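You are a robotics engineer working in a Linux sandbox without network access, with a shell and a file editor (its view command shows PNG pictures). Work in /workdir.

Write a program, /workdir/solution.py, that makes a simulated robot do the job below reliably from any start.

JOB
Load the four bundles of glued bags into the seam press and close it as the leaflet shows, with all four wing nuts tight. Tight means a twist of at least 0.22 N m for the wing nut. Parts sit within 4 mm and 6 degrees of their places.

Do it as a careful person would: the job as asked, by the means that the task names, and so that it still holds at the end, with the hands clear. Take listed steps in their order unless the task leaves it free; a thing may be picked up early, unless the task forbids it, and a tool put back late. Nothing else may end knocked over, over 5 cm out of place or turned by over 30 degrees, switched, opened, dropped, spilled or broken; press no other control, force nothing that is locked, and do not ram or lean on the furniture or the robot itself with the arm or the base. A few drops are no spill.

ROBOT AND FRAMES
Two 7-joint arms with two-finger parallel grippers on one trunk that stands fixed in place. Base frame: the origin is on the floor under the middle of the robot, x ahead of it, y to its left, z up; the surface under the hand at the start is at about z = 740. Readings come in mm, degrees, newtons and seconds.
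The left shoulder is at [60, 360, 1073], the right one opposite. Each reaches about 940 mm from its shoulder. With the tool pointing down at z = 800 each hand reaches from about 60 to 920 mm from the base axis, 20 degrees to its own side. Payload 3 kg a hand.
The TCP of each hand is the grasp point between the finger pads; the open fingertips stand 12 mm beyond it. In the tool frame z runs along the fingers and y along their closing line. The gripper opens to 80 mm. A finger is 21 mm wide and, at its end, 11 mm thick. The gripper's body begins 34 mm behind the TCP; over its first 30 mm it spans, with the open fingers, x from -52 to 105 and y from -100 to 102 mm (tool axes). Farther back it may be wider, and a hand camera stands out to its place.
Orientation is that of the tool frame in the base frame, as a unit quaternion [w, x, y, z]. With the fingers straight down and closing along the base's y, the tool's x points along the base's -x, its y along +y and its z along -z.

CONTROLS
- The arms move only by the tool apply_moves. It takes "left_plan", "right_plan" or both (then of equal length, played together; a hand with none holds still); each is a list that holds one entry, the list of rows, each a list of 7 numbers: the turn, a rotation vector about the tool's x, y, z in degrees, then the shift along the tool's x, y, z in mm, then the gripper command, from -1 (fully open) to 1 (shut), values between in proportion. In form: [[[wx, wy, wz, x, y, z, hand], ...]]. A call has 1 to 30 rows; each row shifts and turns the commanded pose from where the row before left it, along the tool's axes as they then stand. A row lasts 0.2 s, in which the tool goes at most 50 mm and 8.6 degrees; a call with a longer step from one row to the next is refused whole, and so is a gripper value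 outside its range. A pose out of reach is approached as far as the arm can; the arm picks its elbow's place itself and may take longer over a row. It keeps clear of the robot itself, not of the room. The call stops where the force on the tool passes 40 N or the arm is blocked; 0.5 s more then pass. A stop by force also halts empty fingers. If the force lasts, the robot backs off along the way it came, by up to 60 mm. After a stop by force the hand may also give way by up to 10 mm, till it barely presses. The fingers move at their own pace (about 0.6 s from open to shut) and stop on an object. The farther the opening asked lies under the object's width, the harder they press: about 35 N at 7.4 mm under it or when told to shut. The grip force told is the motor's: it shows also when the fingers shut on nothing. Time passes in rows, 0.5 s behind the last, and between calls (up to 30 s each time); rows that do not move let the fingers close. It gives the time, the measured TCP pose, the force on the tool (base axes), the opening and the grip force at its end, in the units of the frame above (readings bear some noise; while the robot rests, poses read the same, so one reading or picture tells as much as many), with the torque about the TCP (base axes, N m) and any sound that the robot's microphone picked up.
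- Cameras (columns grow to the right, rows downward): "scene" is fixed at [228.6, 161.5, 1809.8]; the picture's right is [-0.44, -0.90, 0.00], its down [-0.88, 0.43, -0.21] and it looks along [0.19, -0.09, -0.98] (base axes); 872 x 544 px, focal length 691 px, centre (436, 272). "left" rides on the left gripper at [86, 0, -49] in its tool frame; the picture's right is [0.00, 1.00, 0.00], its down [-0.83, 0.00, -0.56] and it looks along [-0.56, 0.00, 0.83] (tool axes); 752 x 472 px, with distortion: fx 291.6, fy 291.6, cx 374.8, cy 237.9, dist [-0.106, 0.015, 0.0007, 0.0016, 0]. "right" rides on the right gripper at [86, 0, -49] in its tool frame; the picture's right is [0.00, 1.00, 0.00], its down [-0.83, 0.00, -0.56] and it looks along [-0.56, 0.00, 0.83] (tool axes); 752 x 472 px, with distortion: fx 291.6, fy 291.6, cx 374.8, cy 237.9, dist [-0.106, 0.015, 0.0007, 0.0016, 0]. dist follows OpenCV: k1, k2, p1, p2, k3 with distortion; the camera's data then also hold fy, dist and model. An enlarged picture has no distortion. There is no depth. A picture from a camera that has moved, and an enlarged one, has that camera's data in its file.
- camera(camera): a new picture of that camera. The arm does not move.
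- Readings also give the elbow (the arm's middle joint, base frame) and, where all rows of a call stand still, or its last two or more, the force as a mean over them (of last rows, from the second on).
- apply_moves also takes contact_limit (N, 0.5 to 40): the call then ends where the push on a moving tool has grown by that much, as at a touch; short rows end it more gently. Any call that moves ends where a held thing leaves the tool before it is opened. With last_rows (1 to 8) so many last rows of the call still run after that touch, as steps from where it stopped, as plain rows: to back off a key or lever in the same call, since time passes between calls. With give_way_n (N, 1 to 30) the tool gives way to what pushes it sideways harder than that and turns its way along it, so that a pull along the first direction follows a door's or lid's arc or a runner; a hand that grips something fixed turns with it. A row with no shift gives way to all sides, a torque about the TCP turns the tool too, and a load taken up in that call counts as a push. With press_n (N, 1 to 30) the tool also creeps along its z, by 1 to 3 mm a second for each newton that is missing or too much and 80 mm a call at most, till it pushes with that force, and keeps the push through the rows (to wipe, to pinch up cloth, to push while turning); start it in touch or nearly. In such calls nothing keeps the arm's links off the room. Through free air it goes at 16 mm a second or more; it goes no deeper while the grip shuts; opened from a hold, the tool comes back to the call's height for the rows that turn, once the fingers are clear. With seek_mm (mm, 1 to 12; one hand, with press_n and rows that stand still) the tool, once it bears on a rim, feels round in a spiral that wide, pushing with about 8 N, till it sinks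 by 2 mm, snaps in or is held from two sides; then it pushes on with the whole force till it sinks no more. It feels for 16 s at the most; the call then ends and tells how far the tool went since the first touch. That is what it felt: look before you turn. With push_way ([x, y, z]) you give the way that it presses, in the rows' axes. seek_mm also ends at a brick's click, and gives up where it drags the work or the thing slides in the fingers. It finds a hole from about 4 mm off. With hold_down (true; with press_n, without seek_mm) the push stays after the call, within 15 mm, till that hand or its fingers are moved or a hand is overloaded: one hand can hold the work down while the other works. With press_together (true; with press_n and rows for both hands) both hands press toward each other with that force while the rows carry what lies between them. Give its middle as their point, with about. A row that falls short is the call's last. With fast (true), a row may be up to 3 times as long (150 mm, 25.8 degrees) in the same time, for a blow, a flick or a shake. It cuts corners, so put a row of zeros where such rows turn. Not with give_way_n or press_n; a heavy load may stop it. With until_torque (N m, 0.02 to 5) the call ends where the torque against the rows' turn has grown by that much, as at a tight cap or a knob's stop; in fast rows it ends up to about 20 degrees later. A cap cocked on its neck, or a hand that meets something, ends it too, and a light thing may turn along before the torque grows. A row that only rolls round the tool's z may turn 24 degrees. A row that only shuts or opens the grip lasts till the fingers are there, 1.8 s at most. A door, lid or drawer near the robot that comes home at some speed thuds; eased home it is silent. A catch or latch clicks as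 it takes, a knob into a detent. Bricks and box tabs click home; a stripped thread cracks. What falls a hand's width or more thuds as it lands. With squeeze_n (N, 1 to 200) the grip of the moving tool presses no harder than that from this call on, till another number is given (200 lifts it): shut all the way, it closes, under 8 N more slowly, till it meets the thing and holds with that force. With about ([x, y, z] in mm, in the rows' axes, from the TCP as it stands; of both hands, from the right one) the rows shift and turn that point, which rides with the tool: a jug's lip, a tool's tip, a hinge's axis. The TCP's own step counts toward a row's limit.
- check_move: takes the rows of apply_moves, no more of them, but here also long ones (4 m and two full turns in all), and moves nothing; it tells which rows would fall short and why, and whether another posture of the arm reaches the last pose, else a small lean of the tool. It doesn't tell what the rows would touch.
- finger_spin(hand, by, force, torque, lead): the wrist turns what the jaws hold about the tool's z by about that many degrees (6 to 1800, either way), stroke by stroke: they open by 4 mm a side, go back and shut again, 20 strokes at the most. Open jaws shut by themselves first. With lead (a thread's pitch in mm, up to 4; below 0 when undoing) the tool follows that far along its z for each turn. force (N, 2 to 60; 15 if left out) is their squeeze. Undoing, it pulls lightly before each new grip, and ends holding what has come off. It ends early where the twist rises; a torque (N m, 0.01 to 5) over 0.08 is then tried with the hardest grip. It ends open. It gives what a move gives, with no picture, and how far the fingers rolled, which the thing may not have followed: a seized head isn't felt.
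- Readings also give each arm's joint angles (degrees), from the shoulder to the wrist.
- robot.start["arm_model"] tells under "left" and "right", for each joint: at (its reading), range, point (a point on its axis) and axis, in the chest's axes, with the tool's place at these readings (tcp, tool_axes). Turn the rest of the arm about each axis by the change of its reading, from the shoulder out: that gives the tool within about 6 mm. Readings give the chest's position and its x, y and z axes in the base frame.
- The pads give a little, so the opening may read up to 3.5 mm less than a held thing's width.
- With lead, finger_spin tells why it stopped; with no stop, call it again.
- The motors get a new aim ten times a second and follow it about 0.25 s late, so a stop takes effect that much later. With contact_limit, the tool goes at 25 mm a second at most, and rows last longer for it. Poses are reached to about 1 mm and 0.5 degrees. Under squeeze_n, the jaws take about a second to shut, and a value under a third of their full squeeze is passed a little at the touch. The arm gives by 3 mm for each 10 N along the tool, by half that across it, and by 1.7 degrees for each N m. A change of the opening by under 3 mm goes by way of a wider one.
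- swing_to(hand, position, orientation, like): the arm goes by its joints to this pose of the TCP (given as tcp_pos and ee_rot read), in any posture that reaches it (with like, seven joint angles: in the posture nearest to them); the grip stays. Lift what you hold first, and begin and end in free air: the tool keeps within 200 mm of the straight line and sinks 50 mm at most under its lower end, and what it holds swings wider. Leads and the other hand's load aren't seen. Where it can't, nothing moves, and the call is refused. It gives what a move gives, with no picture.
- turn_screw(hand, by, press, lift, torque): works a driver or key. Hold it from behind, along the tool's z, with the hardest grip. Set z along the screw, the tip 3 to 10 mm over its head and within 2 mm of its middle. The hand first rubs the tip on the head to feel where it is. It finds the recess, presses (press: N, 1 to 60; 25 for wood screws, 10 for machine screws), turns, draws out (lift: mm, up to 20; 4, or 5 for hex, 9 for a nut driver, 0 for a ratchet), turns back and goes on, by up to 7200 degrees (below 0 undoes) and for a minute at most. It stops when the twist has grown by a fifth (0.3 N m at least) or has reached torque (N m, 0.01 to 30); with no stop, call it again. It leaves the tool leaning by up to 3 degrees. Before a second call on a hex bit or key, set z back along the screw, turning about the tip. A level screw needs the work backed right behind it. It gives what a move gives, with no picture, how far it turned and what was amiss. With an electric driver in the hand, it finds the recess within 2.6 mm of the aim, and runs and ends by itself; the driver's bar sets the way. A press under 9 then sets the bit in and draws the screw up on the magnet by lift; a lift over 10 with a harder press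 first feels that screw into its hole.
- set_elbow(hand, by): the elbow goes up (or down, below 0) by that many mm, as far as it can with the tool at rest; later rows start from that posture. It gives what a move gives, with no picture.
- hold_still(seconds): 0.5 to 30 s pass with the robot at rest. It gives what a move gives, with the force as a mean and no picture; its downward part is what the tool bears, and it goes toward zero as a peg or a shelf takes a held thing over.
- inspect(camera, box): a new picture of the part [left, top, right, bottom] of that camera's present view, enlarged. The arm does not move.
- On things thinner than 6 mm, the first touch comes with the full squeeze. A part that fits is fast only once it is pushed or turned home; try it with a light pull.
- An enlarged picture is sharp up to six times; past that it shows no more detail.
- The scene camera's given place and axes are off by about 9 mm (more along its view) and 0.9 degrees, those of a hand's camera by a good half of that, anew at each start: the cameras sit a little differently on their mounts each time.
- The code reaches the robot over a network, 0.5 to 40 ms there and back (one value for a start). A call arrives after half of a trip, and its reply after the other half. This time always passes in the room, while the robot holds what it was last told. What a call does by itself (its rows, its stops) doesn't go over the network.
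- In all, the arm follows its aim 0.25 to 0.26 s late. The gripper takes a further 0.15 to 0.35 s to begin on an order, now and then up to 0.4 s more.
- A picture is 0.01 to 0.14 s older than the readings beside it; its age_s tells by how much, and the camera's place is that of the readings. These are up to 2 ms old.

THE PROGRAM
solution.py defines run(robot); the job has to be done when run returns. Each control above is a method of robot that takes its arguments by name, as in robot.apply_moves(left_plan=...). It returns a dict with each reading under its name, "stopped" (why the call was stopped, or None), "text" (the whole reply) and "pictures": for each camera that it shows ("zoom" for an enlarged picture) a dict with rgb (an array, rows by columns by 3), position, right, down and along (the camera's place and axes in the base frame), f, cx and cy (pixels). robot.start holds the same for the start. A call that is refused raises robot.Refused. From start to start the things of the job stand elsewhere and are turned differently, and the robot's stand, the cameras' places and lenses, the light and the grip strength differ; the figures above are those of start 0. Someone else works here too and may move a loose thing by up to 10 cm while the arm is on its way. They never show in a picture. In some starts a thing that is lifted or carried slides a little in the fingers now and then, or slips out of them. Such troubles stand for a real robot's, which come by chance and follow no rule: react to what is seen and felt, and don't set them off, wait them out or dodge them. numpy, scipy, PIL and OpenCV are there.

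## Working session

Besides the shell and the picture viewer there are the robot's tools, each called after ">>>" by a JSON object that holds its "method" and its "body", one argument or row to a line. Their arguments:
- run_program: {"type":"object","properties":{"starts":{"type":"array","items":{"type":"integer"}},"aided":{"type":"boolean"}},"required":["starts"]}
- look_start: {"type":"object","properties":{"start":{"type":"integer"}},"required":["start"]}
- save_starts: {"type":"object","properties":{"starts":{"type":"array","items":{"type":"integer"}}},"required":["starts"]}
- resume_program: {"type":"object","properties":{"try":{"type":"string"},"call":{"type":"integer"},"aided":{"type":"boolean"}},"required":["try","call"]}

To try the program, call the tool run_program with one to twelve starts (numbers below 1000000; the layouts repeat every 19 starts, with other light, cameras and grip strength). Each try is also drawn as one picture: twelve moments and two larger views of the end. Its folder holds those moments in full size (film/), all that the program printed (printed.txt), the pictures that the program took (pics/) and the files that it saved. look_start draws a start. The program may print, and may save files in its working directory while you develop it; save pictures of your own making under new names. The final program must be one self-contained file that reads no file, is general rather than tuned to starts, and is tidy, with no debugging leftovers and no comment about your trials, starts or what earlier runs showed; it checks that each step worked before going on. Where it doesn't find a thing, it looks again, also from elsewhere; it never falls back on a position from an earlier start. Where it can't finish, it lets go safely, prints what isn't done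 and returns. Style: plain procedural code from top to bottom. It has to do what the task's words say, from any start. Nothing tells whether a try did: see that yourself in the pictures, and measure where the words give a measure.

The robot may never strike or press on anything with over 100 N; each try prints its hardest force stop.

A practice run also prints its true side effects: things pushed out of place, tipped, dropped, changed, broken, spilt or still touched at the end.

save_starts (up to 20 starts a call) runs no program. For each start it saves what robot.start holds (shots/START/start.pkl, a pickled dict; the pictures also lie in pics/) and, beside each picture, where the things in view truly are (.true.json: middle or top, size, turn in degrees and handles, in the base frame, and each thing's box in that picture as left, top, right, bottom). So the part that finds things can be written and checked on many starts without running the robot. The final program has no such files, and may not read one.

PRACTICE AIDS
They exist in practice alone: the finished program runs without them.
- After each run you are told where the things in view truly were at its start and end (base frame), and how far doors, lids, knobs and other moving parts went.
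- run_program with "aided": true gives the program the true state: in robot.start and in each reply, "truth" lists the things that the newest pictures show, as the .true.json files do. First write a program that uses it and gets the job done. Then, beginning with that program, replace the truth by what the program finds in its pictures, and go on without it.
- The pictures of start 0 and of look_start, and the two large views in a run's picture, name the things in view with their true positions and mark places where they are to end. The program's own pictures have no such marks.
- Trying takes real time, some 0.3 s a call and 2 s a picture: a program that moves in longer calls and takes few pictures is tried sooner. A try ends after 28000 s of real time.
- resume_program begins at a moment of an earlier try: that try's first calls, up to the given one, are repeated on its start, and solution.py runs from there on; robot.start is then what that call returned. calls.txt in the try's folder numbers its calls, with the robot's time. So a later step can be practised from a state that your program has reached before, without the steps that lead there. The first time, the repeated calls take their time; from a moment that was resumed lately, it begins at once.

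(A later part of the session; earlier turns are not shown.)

```bash
cd /workdir/dev; ls -la; wc -l p*.py dbg.py; cat build.py; cat p1_geom.py
```

```text
total 540
drwxr-xr-x 3 agent agent  4096 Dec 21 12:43 .
drwxr-xr-x 7 agent agent  4096 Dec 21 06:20 ..
-rw-r--r-- 1 agent agent  1591 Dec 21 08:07 a.txt
-rw-r--r-- 1 agent agent   886 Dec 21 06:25 an1.py
-rw-r--r-- 1 agent agent  1412 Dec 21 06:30 an2.py
-rw-r--r-- 1 agent agent  1801 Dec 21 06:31 an3.py
-rw-r--r-- 1 agent agent  2143 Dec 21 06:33 an4.py
-rw-r--r-- 1 agent agent  1554 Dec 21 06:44 an5.py
-rw-r--r-- 1 agent agent  1344 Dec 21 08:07 b.txt
-rw-r--r-- 1 agent agent  2592 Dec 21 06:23 base.py
-rw-r--r-- 1 agent agent   651 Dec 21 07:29 build.py
-rw-r--r-- 1 agent agent 69205 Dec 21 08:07 candsa.pkl
-rw-r--r-- 1 agent agent 77158 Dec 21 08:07 candsb.pkl
-rw-r--r-- 1 agent agent  1009 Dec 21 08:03 col.py
-rw-r--r-- 1 agent agent   635 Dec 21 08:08 cst.py
-rw-r--r-- 1 agent agent  2642 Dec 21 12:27 dbg.py
-rw-r--r-- 1 agent agent  1384 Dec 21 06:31 dims.py
-rw-r--r-- 1 agent agent  4551 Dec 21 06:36 e1.py
-rw-r--r-- 1 agent agent  1063 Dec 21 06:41 e2.py
-rw-r--r-- 1 agent agent  6322 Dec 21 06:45 e3.py
-rw-r--r-- 1 agent agent  2158 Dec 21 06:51 e4.py
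-rw-r--r-- 1 agent agent  2098 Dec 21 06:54 e5.py
-rw-r--r-- 1 agent agent  1704 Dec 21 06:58 e6.py
-rw-r--r-- 1 agent agent  9559 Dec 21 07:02 e7.py
-rw-r--r-- 1 agent agent 10055 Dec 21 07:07 e8.py
-rw-r--r-- 1 agent agent   382 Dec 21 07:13 e9.py
-rw-r--r-- 1 agent agent   290 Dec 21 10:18 ed.py
-rw-r--r-- 1 agent agent  7059 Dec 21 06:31 fit.py
-rw-r--r-- 1 agent agent   852 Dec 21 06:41 gaps.py
-rw-r--r-- 1 agent agent  1235 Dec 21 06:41 kin.py
-rw-r--r-- 1 agent agent  1933 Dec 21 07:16 lay.py
-rw-r--r-- 1 agent agent 52284 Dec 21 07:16 layouts.pkl
-rw-r--r-- 1 agent agent  1409 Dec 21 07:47 leaf.py
-rw-r--r-- 1 agent agent  1551 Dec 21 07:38 nutfit.py
drwxr-xr-x 2 agent agent  4096 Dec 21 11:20 old
-rw-r--r-- 1 agent agent 14137 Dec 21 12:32 p1_geom.py
-rw-r--r-- 1 agent agent  5890 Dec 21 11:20 p2_arm.py
-rw-r--r-- 1 agent agent  1458 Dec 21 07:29 p3_aid.py
-rw-r--r-- 1 agent agent 18354 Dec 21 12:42 p3_find.py
-rw-r--r-- 1 agent agent  5583 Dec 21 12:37 p4_plan.py
-rw-r--r-- 1 agent agent 24511 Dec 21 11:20 p5_job.py
-rwxr-xr-x 1 agent agent   359 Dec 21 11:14 pr.sh
-rw-r--r-- 1 agent agent  1893 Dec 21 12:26 show.py
-rw-r--r-- 1 agent agent   474 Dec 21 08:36 t1.py
-rw-r--r-- 1 agent agent   866 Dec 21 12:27 t10.py
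-rw-r--r-- 1 agent agent   403 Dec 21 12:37 t11.py
-rw-r--r-- 1 agent agent   170 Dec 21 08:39 t2.py
-rw-r--r-- 1 agent agent  1243 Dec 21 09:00 t3.py
-rw-r--r-- 1 agent agent   889 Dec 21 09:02 t4.py
-rw-r--r-- 1 agent agent  1928 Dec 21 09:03 t5.py
-rw-r--r-- 1 agent agent  1658 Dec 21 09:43 t6.py
-rw-r--r-- 1 agent agent  1177 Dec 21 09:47 t7.py
-rw-r--r-- 1 agent agent  1160 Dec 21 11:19 t8.py
-rw-r--r-- 1 agent agent  1261 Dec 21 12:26 t9.py
-rw-r--r-- 1 agent agent   700 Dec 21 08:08 tf2.py
-rw-r--r-- 1 agent agent  1027 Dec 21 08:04 tfind.py
-rw-r--r-- 1 agent agent  1460 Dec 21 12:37 tplan.py
-rw-r--r-- 1 agent agent   689 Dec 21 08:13 tsurv.py
-rw-r--r-- 1 agent agent   505 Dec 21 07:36 x1.py
-rw-r--r-- 1 agent agent  2318 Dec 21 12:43 x10.py
-rw-r--r-- 1 agent agent   936 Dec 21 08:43 x2.py
-rw-r--r-- 1 agent agent    47 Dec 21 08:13 x3.py
-rw-r--r-- 1 agent agent  1127 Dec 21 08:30 x4.py
-rw-r--r-- 1 agent agent   921 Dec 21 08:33 x5.py
-rw-r--r-- 1 agent agent  1072 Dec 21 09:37 x6.py
-rw-r--r-- 1 agent agent  1349 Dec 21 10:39 x7.py
-rw-r--r-- 1 agent agent  1942 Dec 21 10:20 x8.py
-rw-r--r-- 1 agent agent  1349 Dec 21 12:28 x9.py
  338 p1_geom.py
  147 p2_arm.py
   24 p3_aid.py
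  382 p3_find.py
  103 p4_plan.py
  601 p5_job.py
   46 dbg.py
 1641 total
import sys,pickle,base64,zlib,os
from show import folder
# build.py [aid] [RUN:STEP] [extra.py]
a=sys.argv[1:]
parts=['p1_geom.py','dbg.py','p2_arm.py','p3_aid.py' if 'aid' in a else 'p3_find.py','p4_plan.py','p5_job.py']+[x for x in a if x.endswith('.py')]
s=''.join(open(p).read() for p in parts)
for x in a:
    if ':' in x:
        run,k=x.split(':')
        b=pickle.load(open(folder(run)+'/points.pkl','rb'))[int(k)]
        s=s.replace('SAVED = None','SAVED = %r'%base64.b64encode(zlib.compress(b)))
        print('resume',os.path.basename(folder(run)),'call',pickle.loads(b)['calls'])
open('../solution.py','w').write(s)
compile(s,'s','exec')
"""Load the seam press: bundles, boards, clamp bars, washers and wing nuts, in the leaflet's order.

Lengths are in mm. A pose is a 4 x 4 matrix. A part's frame has its origin in the middle of its
underside, x along its length and z up.
"""
from functools import cache
from itertools import product

import cv2
import numpy as np
from scipy.optimize import least_squares
from scipy.spatial import ConvexHull, cKDTree
from scipy.spatial.transform import Rotation

# ---------------------------------------------------------------- poses


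def frame(p=(0, 0, 0), R=np.eye(3)):
    T = np.eye(4)
    T[:3, :3], T[:3, 3] = R, p
    return T


def turn(axis, degrees):
    return Rotation.from_euler(axis, degrees, degrees=True).as_matrix()


def flat(p, yaw):
    return frame(p, turn('z', yaw))


def inv(T):
    return frame(-T[:3, :3].T @ T[:3, 3], T[:3, :3].T)


def put(T, points):
    return np.asarray(points, float) @ T[:3, :3].T + T[:3, 3]


def twist(d):
    """Pose from a shift and a rotation vector in degrees."""
    return frame(d[:3], Rotation.from_rotvec(d[3:], degrees=True).as_matrix())


def untwist(T):
    return np.r_[T[:3, 3], Rotation.from_matrix(T[:3, :3]).as_rotvec(degrees=True)]


def shifted(T, d):
    return frame(T[:3, 3] + d, T[:3, :3])


def up(T, dz):
    return shifted(T, [0, 0, dz])


def level(T):
    return flat(T[:3, 3], yaw_of(T))


def yaw_of(T):
    return np.degrees(np.arctan2(T[1, 0] - T[0, 1], T[0, 0] + T[1, 1]))


def lean_of(T):
    return np.degrees(np.arccos(min(1., abs(T[2, 2]))))


def nearest(angle, to, period=360):
    return to + (angle - to + period / 2) % period - period / 2


def apart(A, B):
    return np.linalg.norm(A[:2, 3] - B[:2, 3])


# ---------------------------------------------------------------- shapes


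def box(x, y, z, lx, ly, h):
    return 'box', np.array([x - lx / 2, y - ly / 2, z]), np.array([x + lx / 2, y + ly / 2, z + h])


def rod(x, y, z, r, h):
    return 'rod', np.array([x, y, z], float), r, h


def panel(x, y, z, lx, ly):
    return 'panel', *box(x, y, z, lx, ly, 0)[1:]


def ring(x, y, z, r):
    return 'ring', np.array([x, y, z], float), r


def plate(corners, thickness):
    """A convex outline in the x-z plane, that thick along y."""
    faces = [np.array([(x, y, z) for x, z in corners], float) for y in (-thickness / 2, thickness / 2)]
    return 'plate', faces, np.unique(ConvexHull(np.vstack(faces)).equations.round(6), axis=0)


def stud(x, y, z):
    return [rod(x, y, z, 3.92, STUD_TOP - 1.7 - z), rod(x, y, STUD_TOP - 1.7, 3, 1.7)]


CORNERS = [(-1, -1), (1, 1), (-1, 1), (1, -1)]
STUD_X, STUD_Y, STUD_TOP = 100, 56, 109
POCKET_Y = 37.5
TABLE = 740
WING = [(8, 2.5), (13.9, 4.2), (20.9, 12), (20.5, 19.3), (18.2, 22.3), (12.2, 22.4), (7.1, 12.1)]
SHAPE = {
    'bed': [box(0, 0, 0, 247.2, 163.2, 22.5), box(0, 0, 22.5, 139.2, 15.2, 10)]
    + [box(85 * a, 30 * b, 22.5, 5.4, 27.4, 6) for a, b in CORNERS]
    + [piece for a, b in CORNERS for piece in stud(STUD_X * a, STUD_Y * b, 22.5)],
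    'middle board': [box(0, 0, 0, 236, 152, 6), box(0, 0, 6, 139.5, 15.8, 10.7)]
    + [box(85 * a, 30 * b, 6, 5.6, 28, 5.8) for a, b in CORNERS]
    + [ring(STUD_X * a, STUD_Y * b, 6, 5.3) for a, b in CORNERS],
    'top board': [box(0, 0, 0, 235.6, 151.6, 11.5), box(0, 0, 11.5, 139.3, 15.3, 20.5)]
    + [ring(STUD_X * a, STUD_Y * b, 11.5, 5.3) for a, b in CORNERS],
    'leaflet': [box(155, 0, -2, 300, 420, 2), panel(50.5, -101.5, 0, 69, 102)],
    'bundle': [box(0, 0, 0, 160, 54.6, 18), panel(-44.55, 0, 18, 64, 48.1), panel(44.55, 0, 18, 64, 48.1)],
    'clamp bar': [box(0, 0, 0, 151.5, 24, 12), ring(-STUD_Y, 0, 12, 5.2), ring(STUD_Y, 0, 12, 5.2)],
    'washer': [rod(0, 0, 0, 11, 9), ring(0, 0, 9, 4.6), ring(0, 0, .3, 11)],
    'wing nut': [rod(0, 0, 0, 8.4, 11.1), ring(0, 0, 11.1, 4.4), ring(0, 0, .3, 8.4)]
    + [plate([(a * x, z) for x, z in WING], 3.8) for a in (-1, 1)],
}
# In the tool's frame: the gripper's rail, its rounded body in five steps, the camera, its stalk and the wrist.
HAND = [box(0, 0, -34, 48, 170, 12), box(0, 0, -104, 62, 208, 73), box(0, 0, -104, 78, 166, 69),
        box(0, 0, -104, 92, 158, 63), box(0, 0, -104, 104, 150, 55), box(0, 0, -104, 82, 188, 56),
        box(88, 0, -81, 38, 26, 36), box(55, 0, -95, 50, 10, 27), box(0, 0, -260, 170, 170, 156)]


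def placed(shape, T):
    """A shape of boxes, rods and rings, moved to a level pose that is square to its axes."""
    return [(kind, *np.sort(put(T, s), 0)) if kind == 'box' else (kind, put(T, s[0]), *s[1:]) for kind, *s in shape]


def line_points(a, b, step):
    a, b = np.array(a, float), np.array(b, float)
    length = np.linalg.norm(b - a)
    n = max(1, int(length / step + .137))
    return a + ((np.arange(n) + .5) / n)[:, None] * (b - a), np.tile((b - a) / length, (n, 1))


def ring_points(centre, r, step):
    a = np.linspace(0, 2 * np.pi, max(12, int(2 * np.pi * r / step)), endpoint=False)
    return centre + r * np.c_[np.cos(a), np.sin(a), 0 * a], np.c_[-np.sin(a), np.cos(a), 0 * a]


def outline(shape, eye, step):
    """Points on the edges of a shape as seen from eye, and the edges' directions there."""
    edges = []
    for kind, *s in shape:
        if kind in ('box', 'panel'):
            lo, hi = s
            c = [(lo[0], lo[1]), (hi[0], lo[1]), (hi[0], hi[1]), (lo[0], hi[1])]
            edges += [line_points((*c[i - 1], hi[2]), (*c[i], hi[2]), 2 * step) for i in range(4)]
        elif kind == 'rod':
            c, r, h = s
            edges.append(ring_points(c + [0, 0, h], r, step / 2))
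            d = eye[:2] - c[:2]
            if np.linalg.norm(d) > 3 * r and h > 2:
                for a in np.arctan2(d[1], d[0]) + np.array([-1, 1]) * np.arccos(r / np.linalg.norm(d)):
                    foot = c + [r * np.cos(a), r * np.sin(a), 0]
                    edges.append(line_points(foot, foot + [0, 0, h], step))
        elif kind == 'ring':
            edges.append(ring_points(s[0], s[1], step / 2))
        elif kind == 'plate':
            edges += [line_points(a, b, step) for face in s[0] for a, b in zip(face, face[1:])]
    return np.vstack([e[0] for e in edges]), np.vstack([e[1] for e in edges])


def hidden(points, eye, shape, grow):
    """Which points the solids of a shape, grown by that much, hide from eye."""
    d = eye - points
    d[np.abs(d) < 1e-9] = 1e-9
    hit = np.zeros(len(points), bool)
    for kind, *s in shape:
        if kind == 'box':
            a, b = (s[0] - grow - points) / d, (s[1] + grow - points) / d
            t0, t1 = np.minimum(a, b).max(1), np.maximum(a, b).min(1)
        elif kind == 'rod':
            c, r, h = s
            q = points[:, :2] - c[:2]
            A, B = (d[:, :2] ** 2).sum(1), (q * d[:, :2]).sum(1)
            root = np.sqrt(np.maximum(B * B - A * ((q * q).sum(1) - (r + grow) ** 2), 0))
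            a, b = (c[2] - grow - points[:, 2]) / d[:, 2], (c[2] + h + grow - points[:, 2]) / d[:, 2]
            t0, t1 = np.maximum((-B - root) / A, np.minimum(a, b)), np.minimum((root - B) / A, np.maximum(a, b))
        elif kind == 'plate':
            slope = d @ s[1][:, :3].T + 1e-12
            t = (grow - s[1][:, 3] - points @ s[1][:, :3].T) / slope
            t0, t1 = np.where(slope < 0, t, -np.inf).max(1), np.where(slope > 0, t, np.inf).min(1)
        else:
            continue
        hit |= (t0 < t1) & (t1 > 0) & (t0 < 1)
    return hit


@cache
def surface(name):
    """Points that cover a shape's upper side and mark the rim of its underside."""
    points = []
    for kind, *s in SHAPE[name]:
        if kind == 'box':
            x, y = np.meshgrid(*[np.linspace(s[0][i], s[1][i], int((s[1][i] - s[0][i]) / 5) + 2) for i in (0, 1)])
            points += [np.c_[x.ravel(), y.ravel(), np.full(x.size, s[1][2])], list(product(*zip(s[0], s[1])))]
        elif kind == 'rod':
            points += [ring_points(s[0] + [0, 0, z], s[1], 3)[0] for z in (0, s[2])]
        elif kind == 'plate':
            points += s[0]
    return np.vstack(points)


def obstacles(things, near, but=None, within=230):
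    points = np.vstack([np.empty((0, 3))] + [put(thing['pose'], surface(thing['name'])) for thing in things if thing is not but])
    return points[np.linalg.norm(points[:, :2] - near[:2, 3], axis=1) < within]


def finger_shape(opening):
    return [box(0, s * (opening / 2 + (inner + outer) / 2), z, 21, outer - inner, h) for s in (-1, 1)
            for inner, outer, z, h in ((0, 14, 0, 12), (0, 20, -10, 10), (6, 27, -34, 24))]


# ---------------------------------------------------------------- fitting shapes to pictures


def pixels(pic, points):
    """Where points, given in the camera's frame, show in its picture."""
    xy = points[:, :2] / np.maximum(points[:, 2:], 1.)
    if 'dist' in pic:
        k1, k2, p1, p2, k3 = pic['dist']
        x, y = xy.T
        r2 = np.minimum(x * x + y * y, 4.)
        k = 1 + r2 * (k1 + r2 * (k2 + r2 * k3))
        xy = np.c_[x * k + 2 * p1 * x * y + p2 * (r2 + 2 * x * x), y * k + p1 * (r2 + 2 * y * y) + 2 * p2 * x * y]
    return xy * [pic['f'], pic.get('fy', pic['f'])] + [pic['cx'], pic['cy']]


def sample(image, uv):
    uv = uv.astype(np.float32)
    return cv2.remap(image, uv[..., 0], uv[..., 1], cv2.INTER_CUBIC, borderMode=cv2.BORDER_REPLICATE)


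def in_view(pic, points, margin=4):
    """Which points of the base frame lie inside the picture and are not behind a finger."""
    uv = pixels(pic, put(inv(pic['camera']), points))
    inside = (uv > margin).all(1) & (uv < np.array(pic['rgb'].shape[1::-1]) - 1 - margin).all(1)
    T = inv(pic['tool'])
    return inside & ~hidden(put(T, points), put(T, pic['camera'][:3, 3]), finger_shape(pic['opening']), .6)


def soft(pic):
    if 'soft' not in pic:
        pic['soft'] = cv2.GaussianBlur(np.log(pic['rgb'].astype(np.float32) + 40), (0, 0), .8)
    return pic['soft']


def edge_peaks(pic, uv, normal, reach):
    """Offsets and strengths of the colour edges along each normal, in half-pixel steps."""
    s = np.arange(-np.ceil(reach) - 1.5, np.ceil(reach) + 1.6, .5)
    across = uv[:, None] + s[None, :, None] * normal[:, None]
    along = (normal[:, ::-1] * [1, -1])[:, None]
    profile = sum(sample(soft(pic), across + k * along) for k in (-1.5, 0, 1.5)) / 3
    slope = np.linalg.norm(profile[:, 2:] - profile[:, :-2], axis=2)
    a, b, c = slope[:, :-2], slope[:, 1:-1], slope[:, 2:]
    peak = (b > a) & (b >= c) & (b > .015)
    offset = s[2:-2] + .25 * (a - c) / np.minimum(a - 2 * b + c, -1e-6)
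    return np.where(peak, offset, 0), np.where(peak, b, 0)


def best_shift(strength, J, sigma):
    """Random search for the change of pose that lays most outline points on edges."""
    rng = np.random.default_rng(0)
    some = slice(None, None, 1 + len(J) // 300)
    strength, J = np.minimum(strength[some], .3).astype(np.float32) ** .5, J[some]
    n = strength.shape[1]
    tries = rng.normal(size=(3000, 6)) * sigma * .7
    for blur, spread in ((6, .25), (4, .12), (3, .06), (2, .03), (2, 0)):
        field = cv2.GaussianBlur(cv2.dilate(strength, np.ones((1, 3))), (4 * blur + 1, 1), blur / 1.5)
        field = np.pad(field, ((0, 0), (1, 1)))
        k = np.clip(np.rint(2 * tries @ J.T + (n + 1) / 2), 0, n + 1).astype(int)
        score = field[np.arange(len(J)), k].mean(1) * (1 - .005 * ((tries / sigma) ** 2).sum(1))
        best = tries[np.argsort(-score)[:30]]
        tries = np.vstack([best, np.repeat(best, 50, 0) + rng.normal(size=(1500, 6)) * sigma * spread])
    return best[0]


def fit(pic, shape, guess, sigma, covers=()):
    """Refine a pose on the picture's edges; sigma tells how unsure the guess is (shift, turn).

    Gives the pose and the share of the visible outline that lies on an edge.
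    """
    sigma = np.array(sigma, float)
    prior = np.diag(sigma ** -2)
    to_camera, eye = inv(pic['camera']), pic['camera'][:3, 3]
    step = np.clip(4 * np.linalg.norm(eye - guess[:3, 3]) / pic['f'], .3, 2.5)
    d = np.zeros(6)
    for tolerance in (None, 4, 2.5, 1.5):
        T = guess @ twist(d)
        points, along = outline(shape, put(inv(T), eye), step)
        seen = ~hidden(points, put(inv(T), eye), shape, -.2) & in_view(pic, put(T, points))
        for other, pose in covers:
            seen &= ~hidden(put(inv(pose) @ T, points), put(inv(pose), eye), other, .6)
        if seen.sum() < 12:
            return guess, 0.
        points, along = points[seen], along[seen]
        uv = pixels(pic, put(to_camera @ T, points))
        tangent = pixels(pic, put(to_camera @ T, points + .1 * along)) - uv
        normal = tangent[:, ::-1] * [1, -1] / np.maximum(np.linalg.norm(tangent, axis=1), 1e-9)[:, None]
        J = np.stack([((pixels(pic, put(to_camera @ guess @ twist(d + e), points)) - uv) * normal).sum(1) / .02
                      for e in .02 * np.eye(6)], 1)
        if tolerance is None:
            reach = np.clip(2 * np.percentile(np.linalg.norm(J * sigma, axis=1), 80), 5, 120)
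            d = best_shift(edge_peaks(pic, uv, normal, reach)[1], J, sigma)
            continue
        offset, strength = edge_peaks(pic, uv, normal, tolerance)
        x, rows = np.zeros(6), np.arange(len(points))
        for tol in tolerance * np.array([1, .7, .5, .4]):
            miss = offset - (J @ x)[:, None]
            k = (np.sqrt(strength) * np.exp(-.5 * (miss / tol) ** 2)).argmax(1)
            weight = np.minimum(strength[rows, k] / .1, 1) / (1 + (2 * miss[rows, k] / tol) ** 2) ** 2 / (tol / 2 + 1) ** 2
            x = np.linalg.solve((J.T * weight) @ J + prior, (J.T * weight) @ offset[rows, k] - prior @ d)
        d = d + x
    good = (np.abs(offset[rows, k] - J @ x) < 1.2) & (strength[rows, k] > .025)
    pic.setdefault('marks', []).append((uv + normal * (J @ x)[:, None], good))  # DEV
    return guess @ twist(d), good.mean()



def fit_well(pic, shape, guess, sigma, covers=()):
    """The same, with a second and wider search where the first leaves part of the outline off its edges."""
    pose, quality = fit(pic, shape, guess, sigma, covers)
    if quality < .9:
        wider = fit(pic, shape, guess, 2 * np.array(sigma), covers)
        if wider[1] > quality + .04:
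            return wider
    return pose, quality
```

```bash
cd /workdir/dev; cat dbg.py p2_arm.py
```

```text
import pickle, time
PICS = []
T_START = time.time()
def log(*a):
    with np.printoptions(precision=2, suppress=True, linewidth=200):
        print(f"[{state.get('calls', 0)} {state['readings']['time']:.0f}s]", *[round(float(v), 2) if isinstance(v, (float, np.floating)) else v for v in a], flush=True)
def extra(reply):
    return [l for l in reply['text'].split('\n') if not l.startswith(('time', 'left_', 'right_', 'chest')) and 'joints allow' not in l]
def note_call(control, reply):
    e = [l.replace("; the commanded pose now lies on the row's line, as far along as the tool got", '').replace('the force on the tool changed by as much as was asked', 'touch') for l in extra(reply) if not l.startswith(('stops so far', 'hardest press', 'taken')) and 'times; it has' not in l]
    if e: log('    *', control, e)
    if 'left_elbow' in reply:
        y = reply['left_elbow'][1]
        if y > max(410, state.get('elbow_y', 0)) + 3:
            state['elbow_y'] = y; log('    ! left elbow', reading('left', 'elbow'), reading('left', 'joint angles'))
def keep(pic):
    pic['call'] = state['calls']
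    pic['marks'] = []
    q = {k: v for k, v in pic.items() if k not in ('soft', 'rgb', 'maps')}
    q['png'] = cv2.imencode('.jpg', pic['rgb'], [cv2.IMWRITE_JPEG_QUALITY, 97, cv2.IMWRITE_JPEG_SAMPLING_FACTOR, cv2.IMWRITE_JPEG_SAMPLING_FACTOR_444])[1]
    PICS.append(q)
def dump():
    import resource
    pickle.dump(PICS, open('pics.pkl', 'wb'))
    pickle.dump({k: v for k, v in state.items() if k not in ('robot', 'readings')}, open('state.pkl', 'wb'))
    print('real', round(time.time() - T_START), 'MB', resource.getrusage(0).ru_maxrss // 1000, 'cpu', round(time.process_time()))
def truth(name):
    return [flat([*t['centre'][:2], t['foot_top_z'][0]], t['yaw']) for t in state['robot'].start['truth'] if name in t['name']]
def ft(hand):
    return np.r_[reading(hand, 'force'), reading(hand, 'torque')]

POINTS = {}
SAVED = None
def checkpoint(k):
    state['step'] = k
    POINTS[k] = pickle.dumps({n: ({h: {a: (b[:, :, :0] if a == 'rgb' else b) for a, b in l.items()} for h, l in v.items()} if n == 'lens' else v) for n, v in state.items() if n not in ('robot', 'readings')})
    pickle.dump(POINTS, open('points.pkl', 'wb'))
    log('STEP', k)
def restore():
    if SAVED:
        import base64, zlib
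        state.update(pickle.loads(zlib.decompress(base64.b64decode(SAVED))))
        order('hold_still', seconds=.5)

NAMES={'press bed':'bed','glued sleeve bundle':'bundle','thin middle board':'middle board','green top board':'top board','clamp bar':'clamp bar','thick washer':'washer','wing nut':'wing nut'}
MAX_SETBACKS = 8
# ---------------------------------------------------------------- arms and hand cameras

DOWN = np.diag([-1., 1, -1])
SIDE = {'left': 1, 'right': -1}
OTHER = {'left': 'right', 'right': 'left'}
MOUNT = frame((86, 0, -49), np.array([[0, -.8269, -.5624], [1, 0, 0], [0, -.5624, .8269]]))
TIP = 12
state = {}


def order(control, **arguments):
    """Call one of the robot's controls and keep its readings."""
    reply = getattr(state['robot'], control)(**arguments)
    state['readings'].update(reply)
    state['calls'] = state.get('calls', 0) + 1  # DEV
    note_call(control, reply)  # DEV
    return reply


def reading(hand, name):
    return np.array(state['readings'][hand + '_' + name], float)


def tool(hand):
    return frame(reading(hand, 'tcp_pos'), Rotation.from_quat(np.roll(reading(hand, 'ee_rot'), -1)).as_matrix())


def tool_at(p, yaw, tilt=0.):
    return frame(p, turn('z', yaw) @ turn('y', tilt) @ DOWN)


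def bearing(hand, p):
    return np.degrees(np.arctan2(p[1] - 360 * SIDE[hand], p[0] - 60))


def radius(hand, p):
    return np.hypot(p[1] - 360 * SIDE[hand], p[0] - 60)


def easy_yaw(hand, p):
    """The tool's yaw at which the wrist is in the middle of its range."""
    return bearing(hand, p) - 45 * SIDE[hand]


def tool_yaw(hand, T):
    return nearest(np.degrees(np.arctan2(-T[0, 1], T[1, 1])), easy_yaw(hand, T[:3, 3]))


def wrist(hand, G):
    return tool_yaw(hand, G) - easy_yaw(hand, G[:3, 3])


def play(hand, rows, **options):
    """Run rows of (turn, shift) with the hand's present grip, till they end or the call is stopped."""
    rows = [[float(v) for v in row] + [state['grip'][hand]] for row in rows]
    for first in range(0, len(rows), 30):
        reply = order('apply_moves', **{hand + '_plan': [rows[first:first + 30]]}, **options)
        if reply['stopped']:
            break
    return reply


def rows_to(hand, start, goal, pace):
    """Rows along a straight line, eased in and out, that turn the wrist the way that it can go."""
    yaws = [tool_yaw(hand, T) for T in (start, goal)]
    leans = [turn('z', -yaw) @ T[:3, :3] for yaw, T in zip(yaws, (start, goal))]
    lean = Rotation.from_matrix(leans[0].T @ leans[1]).as_rotvec(degrees=True)
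    shift = goal[:3, 3] - start[:3, 3]
    size = max(np.linalg.norm(shift) / 45, (abs(yaws[1] - yaws[0]) + np.linalg.norm(lean)) / 8) / pace
    n = int(np.ceil(size)) + (2 if size > 1 else 0)
    weights = np.ones(max(n, 1))
    if n > 2:
        weights[[0, -1]] = .4
    rows, last = [], start
    for t in np.cumsum(weights) / weights.sum():
        here = frame(start[:3, 3] + t * shift,
                     turn('z', yaws[0] + t * (yaws[1] - yaws[0])) @ leans[0] @ twist(np.r_[0, 0, 0, t * lean])[:3, :3])
        rows.append(np.roll(untwist(inv(last) @ here), 3))
        last = here
    return rows


def go(hand, *goals, pace=1., **options):
    """Move the tool through these poses and let it settle."""
    rows, start = [], tool(hand)
    for goal in goals:
        rows += rows_to(hand, start, goal, pace)
        start = goal
    return play(hand, rows + [np.zeros(6)] * 2, **options)


def glide(hand, *goals, pace=.3, limit=None, give_way=30):
    """A short move in the yielding mode, which is the exact one; tells whether the tool touched something."""
    options = {'contact_limit': limit} if limit else {}
    return bool(go(hand, *goals, pace=pace, give_way_n=give_way, **options)['stopped'])


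def swing(hand, goal):
    """Move by the joints to a pose in free air, ending with the elbow straight up."""
    p = goal[:3, 3] - 207 * goal[:3, 2]
    out, up = radius(hand, p) - 88, p[2] - 1073
    d = np.clip(np.hypot(out, up), 210, 715)
    shoulder = 75.4 - np.degrees(np.arctan2(up, out) + np.arccos((327 ** 2 + d * d - 393 ** 2) / (654 * d)))
    elbow = 206.7 - np.degrees(np.arccos((327 ** 2 + 393 ** 2 - d * d) / (654 * 393)))
    like = [-SIDE[hand] * bearing(hand, p), shoulder, 0, elbow, 0, 180 - shoulder - elbow,
            SIDE[hand] * (tool_yaw(hand, goal) - bearing(hand, p))]
    order('swing_to', hand=hand, position=goal[:3, 3].tolist(), like=[float(q) for q in like],
          orientation=np.roll(Rotation.from_matrix(goal[:3, :3]).as_quat(), 1).tolist())
    order('hold_still', seconds=.5)


def open_to(hand, opening, **options):
    state['grip'][hand] = float(np.clip(1 - opening / 40, -1, 1))
    play(hand, [np.zeros(6)] * 2, **options)
    return float(reading(hand, 'opening'))


def look(hand, at=None, width=None):
    """A picture of the hand's camera, enlarged to about that width round a point if one is given."""
    T = tool(hand)
    if at is None:
        pic = order('camera', camera=hand)['pictures'][hand]
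    else:
        lens = state['lens'][hand]
        point = put(inv(T @ state['mount'][hand]), [at])
        size = np.array(lens['rgb'].shape[1::-1])
        half = np.minimum(max(lens['f'] * width / max(point[0, 2], 1) / 2, size[0] / 12) * size / size[0], size / 2)
        middle = np.clip(pixels(lens, point)[0], half, size - half)
        pic = order('inspect', camera=hand, box=[int(v) for v in np.r_[middle - half, middle + half]])['pictures']['zoom']
    pic = dict(pic, hand=hand, tool=T, camera=T @ state['mount'][hand], opening=float(reading(hand, 'opening')))
    keep(pic)  # DEV
    return pic


def aimed_at(point, distance, yaw, tilt=0., below=0.):
    """The tool's pose from which its camera sees a point, that many degrees under the picture's middle."""
    R = tool_at((0, 0, 0), yaw, tilt)[:3, :3]
    ray = R @ MOUNT[:3, :3] @ turn('x', -below)[:, 2]
    return frame(np.asarray(point) - distance * ray - R @ MOUNT[:3, 3], R)


def begin(robot):
    state.update(robot=robot, readings=dict(robot.start), mount={hand: MOUNT for hand in SIDE},
                 lens={hand: robot.start['pictures'].get(hand) for hand in SIDE},
                 grip={hand: -1. for hand in SIDE}, blocked=[])
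```

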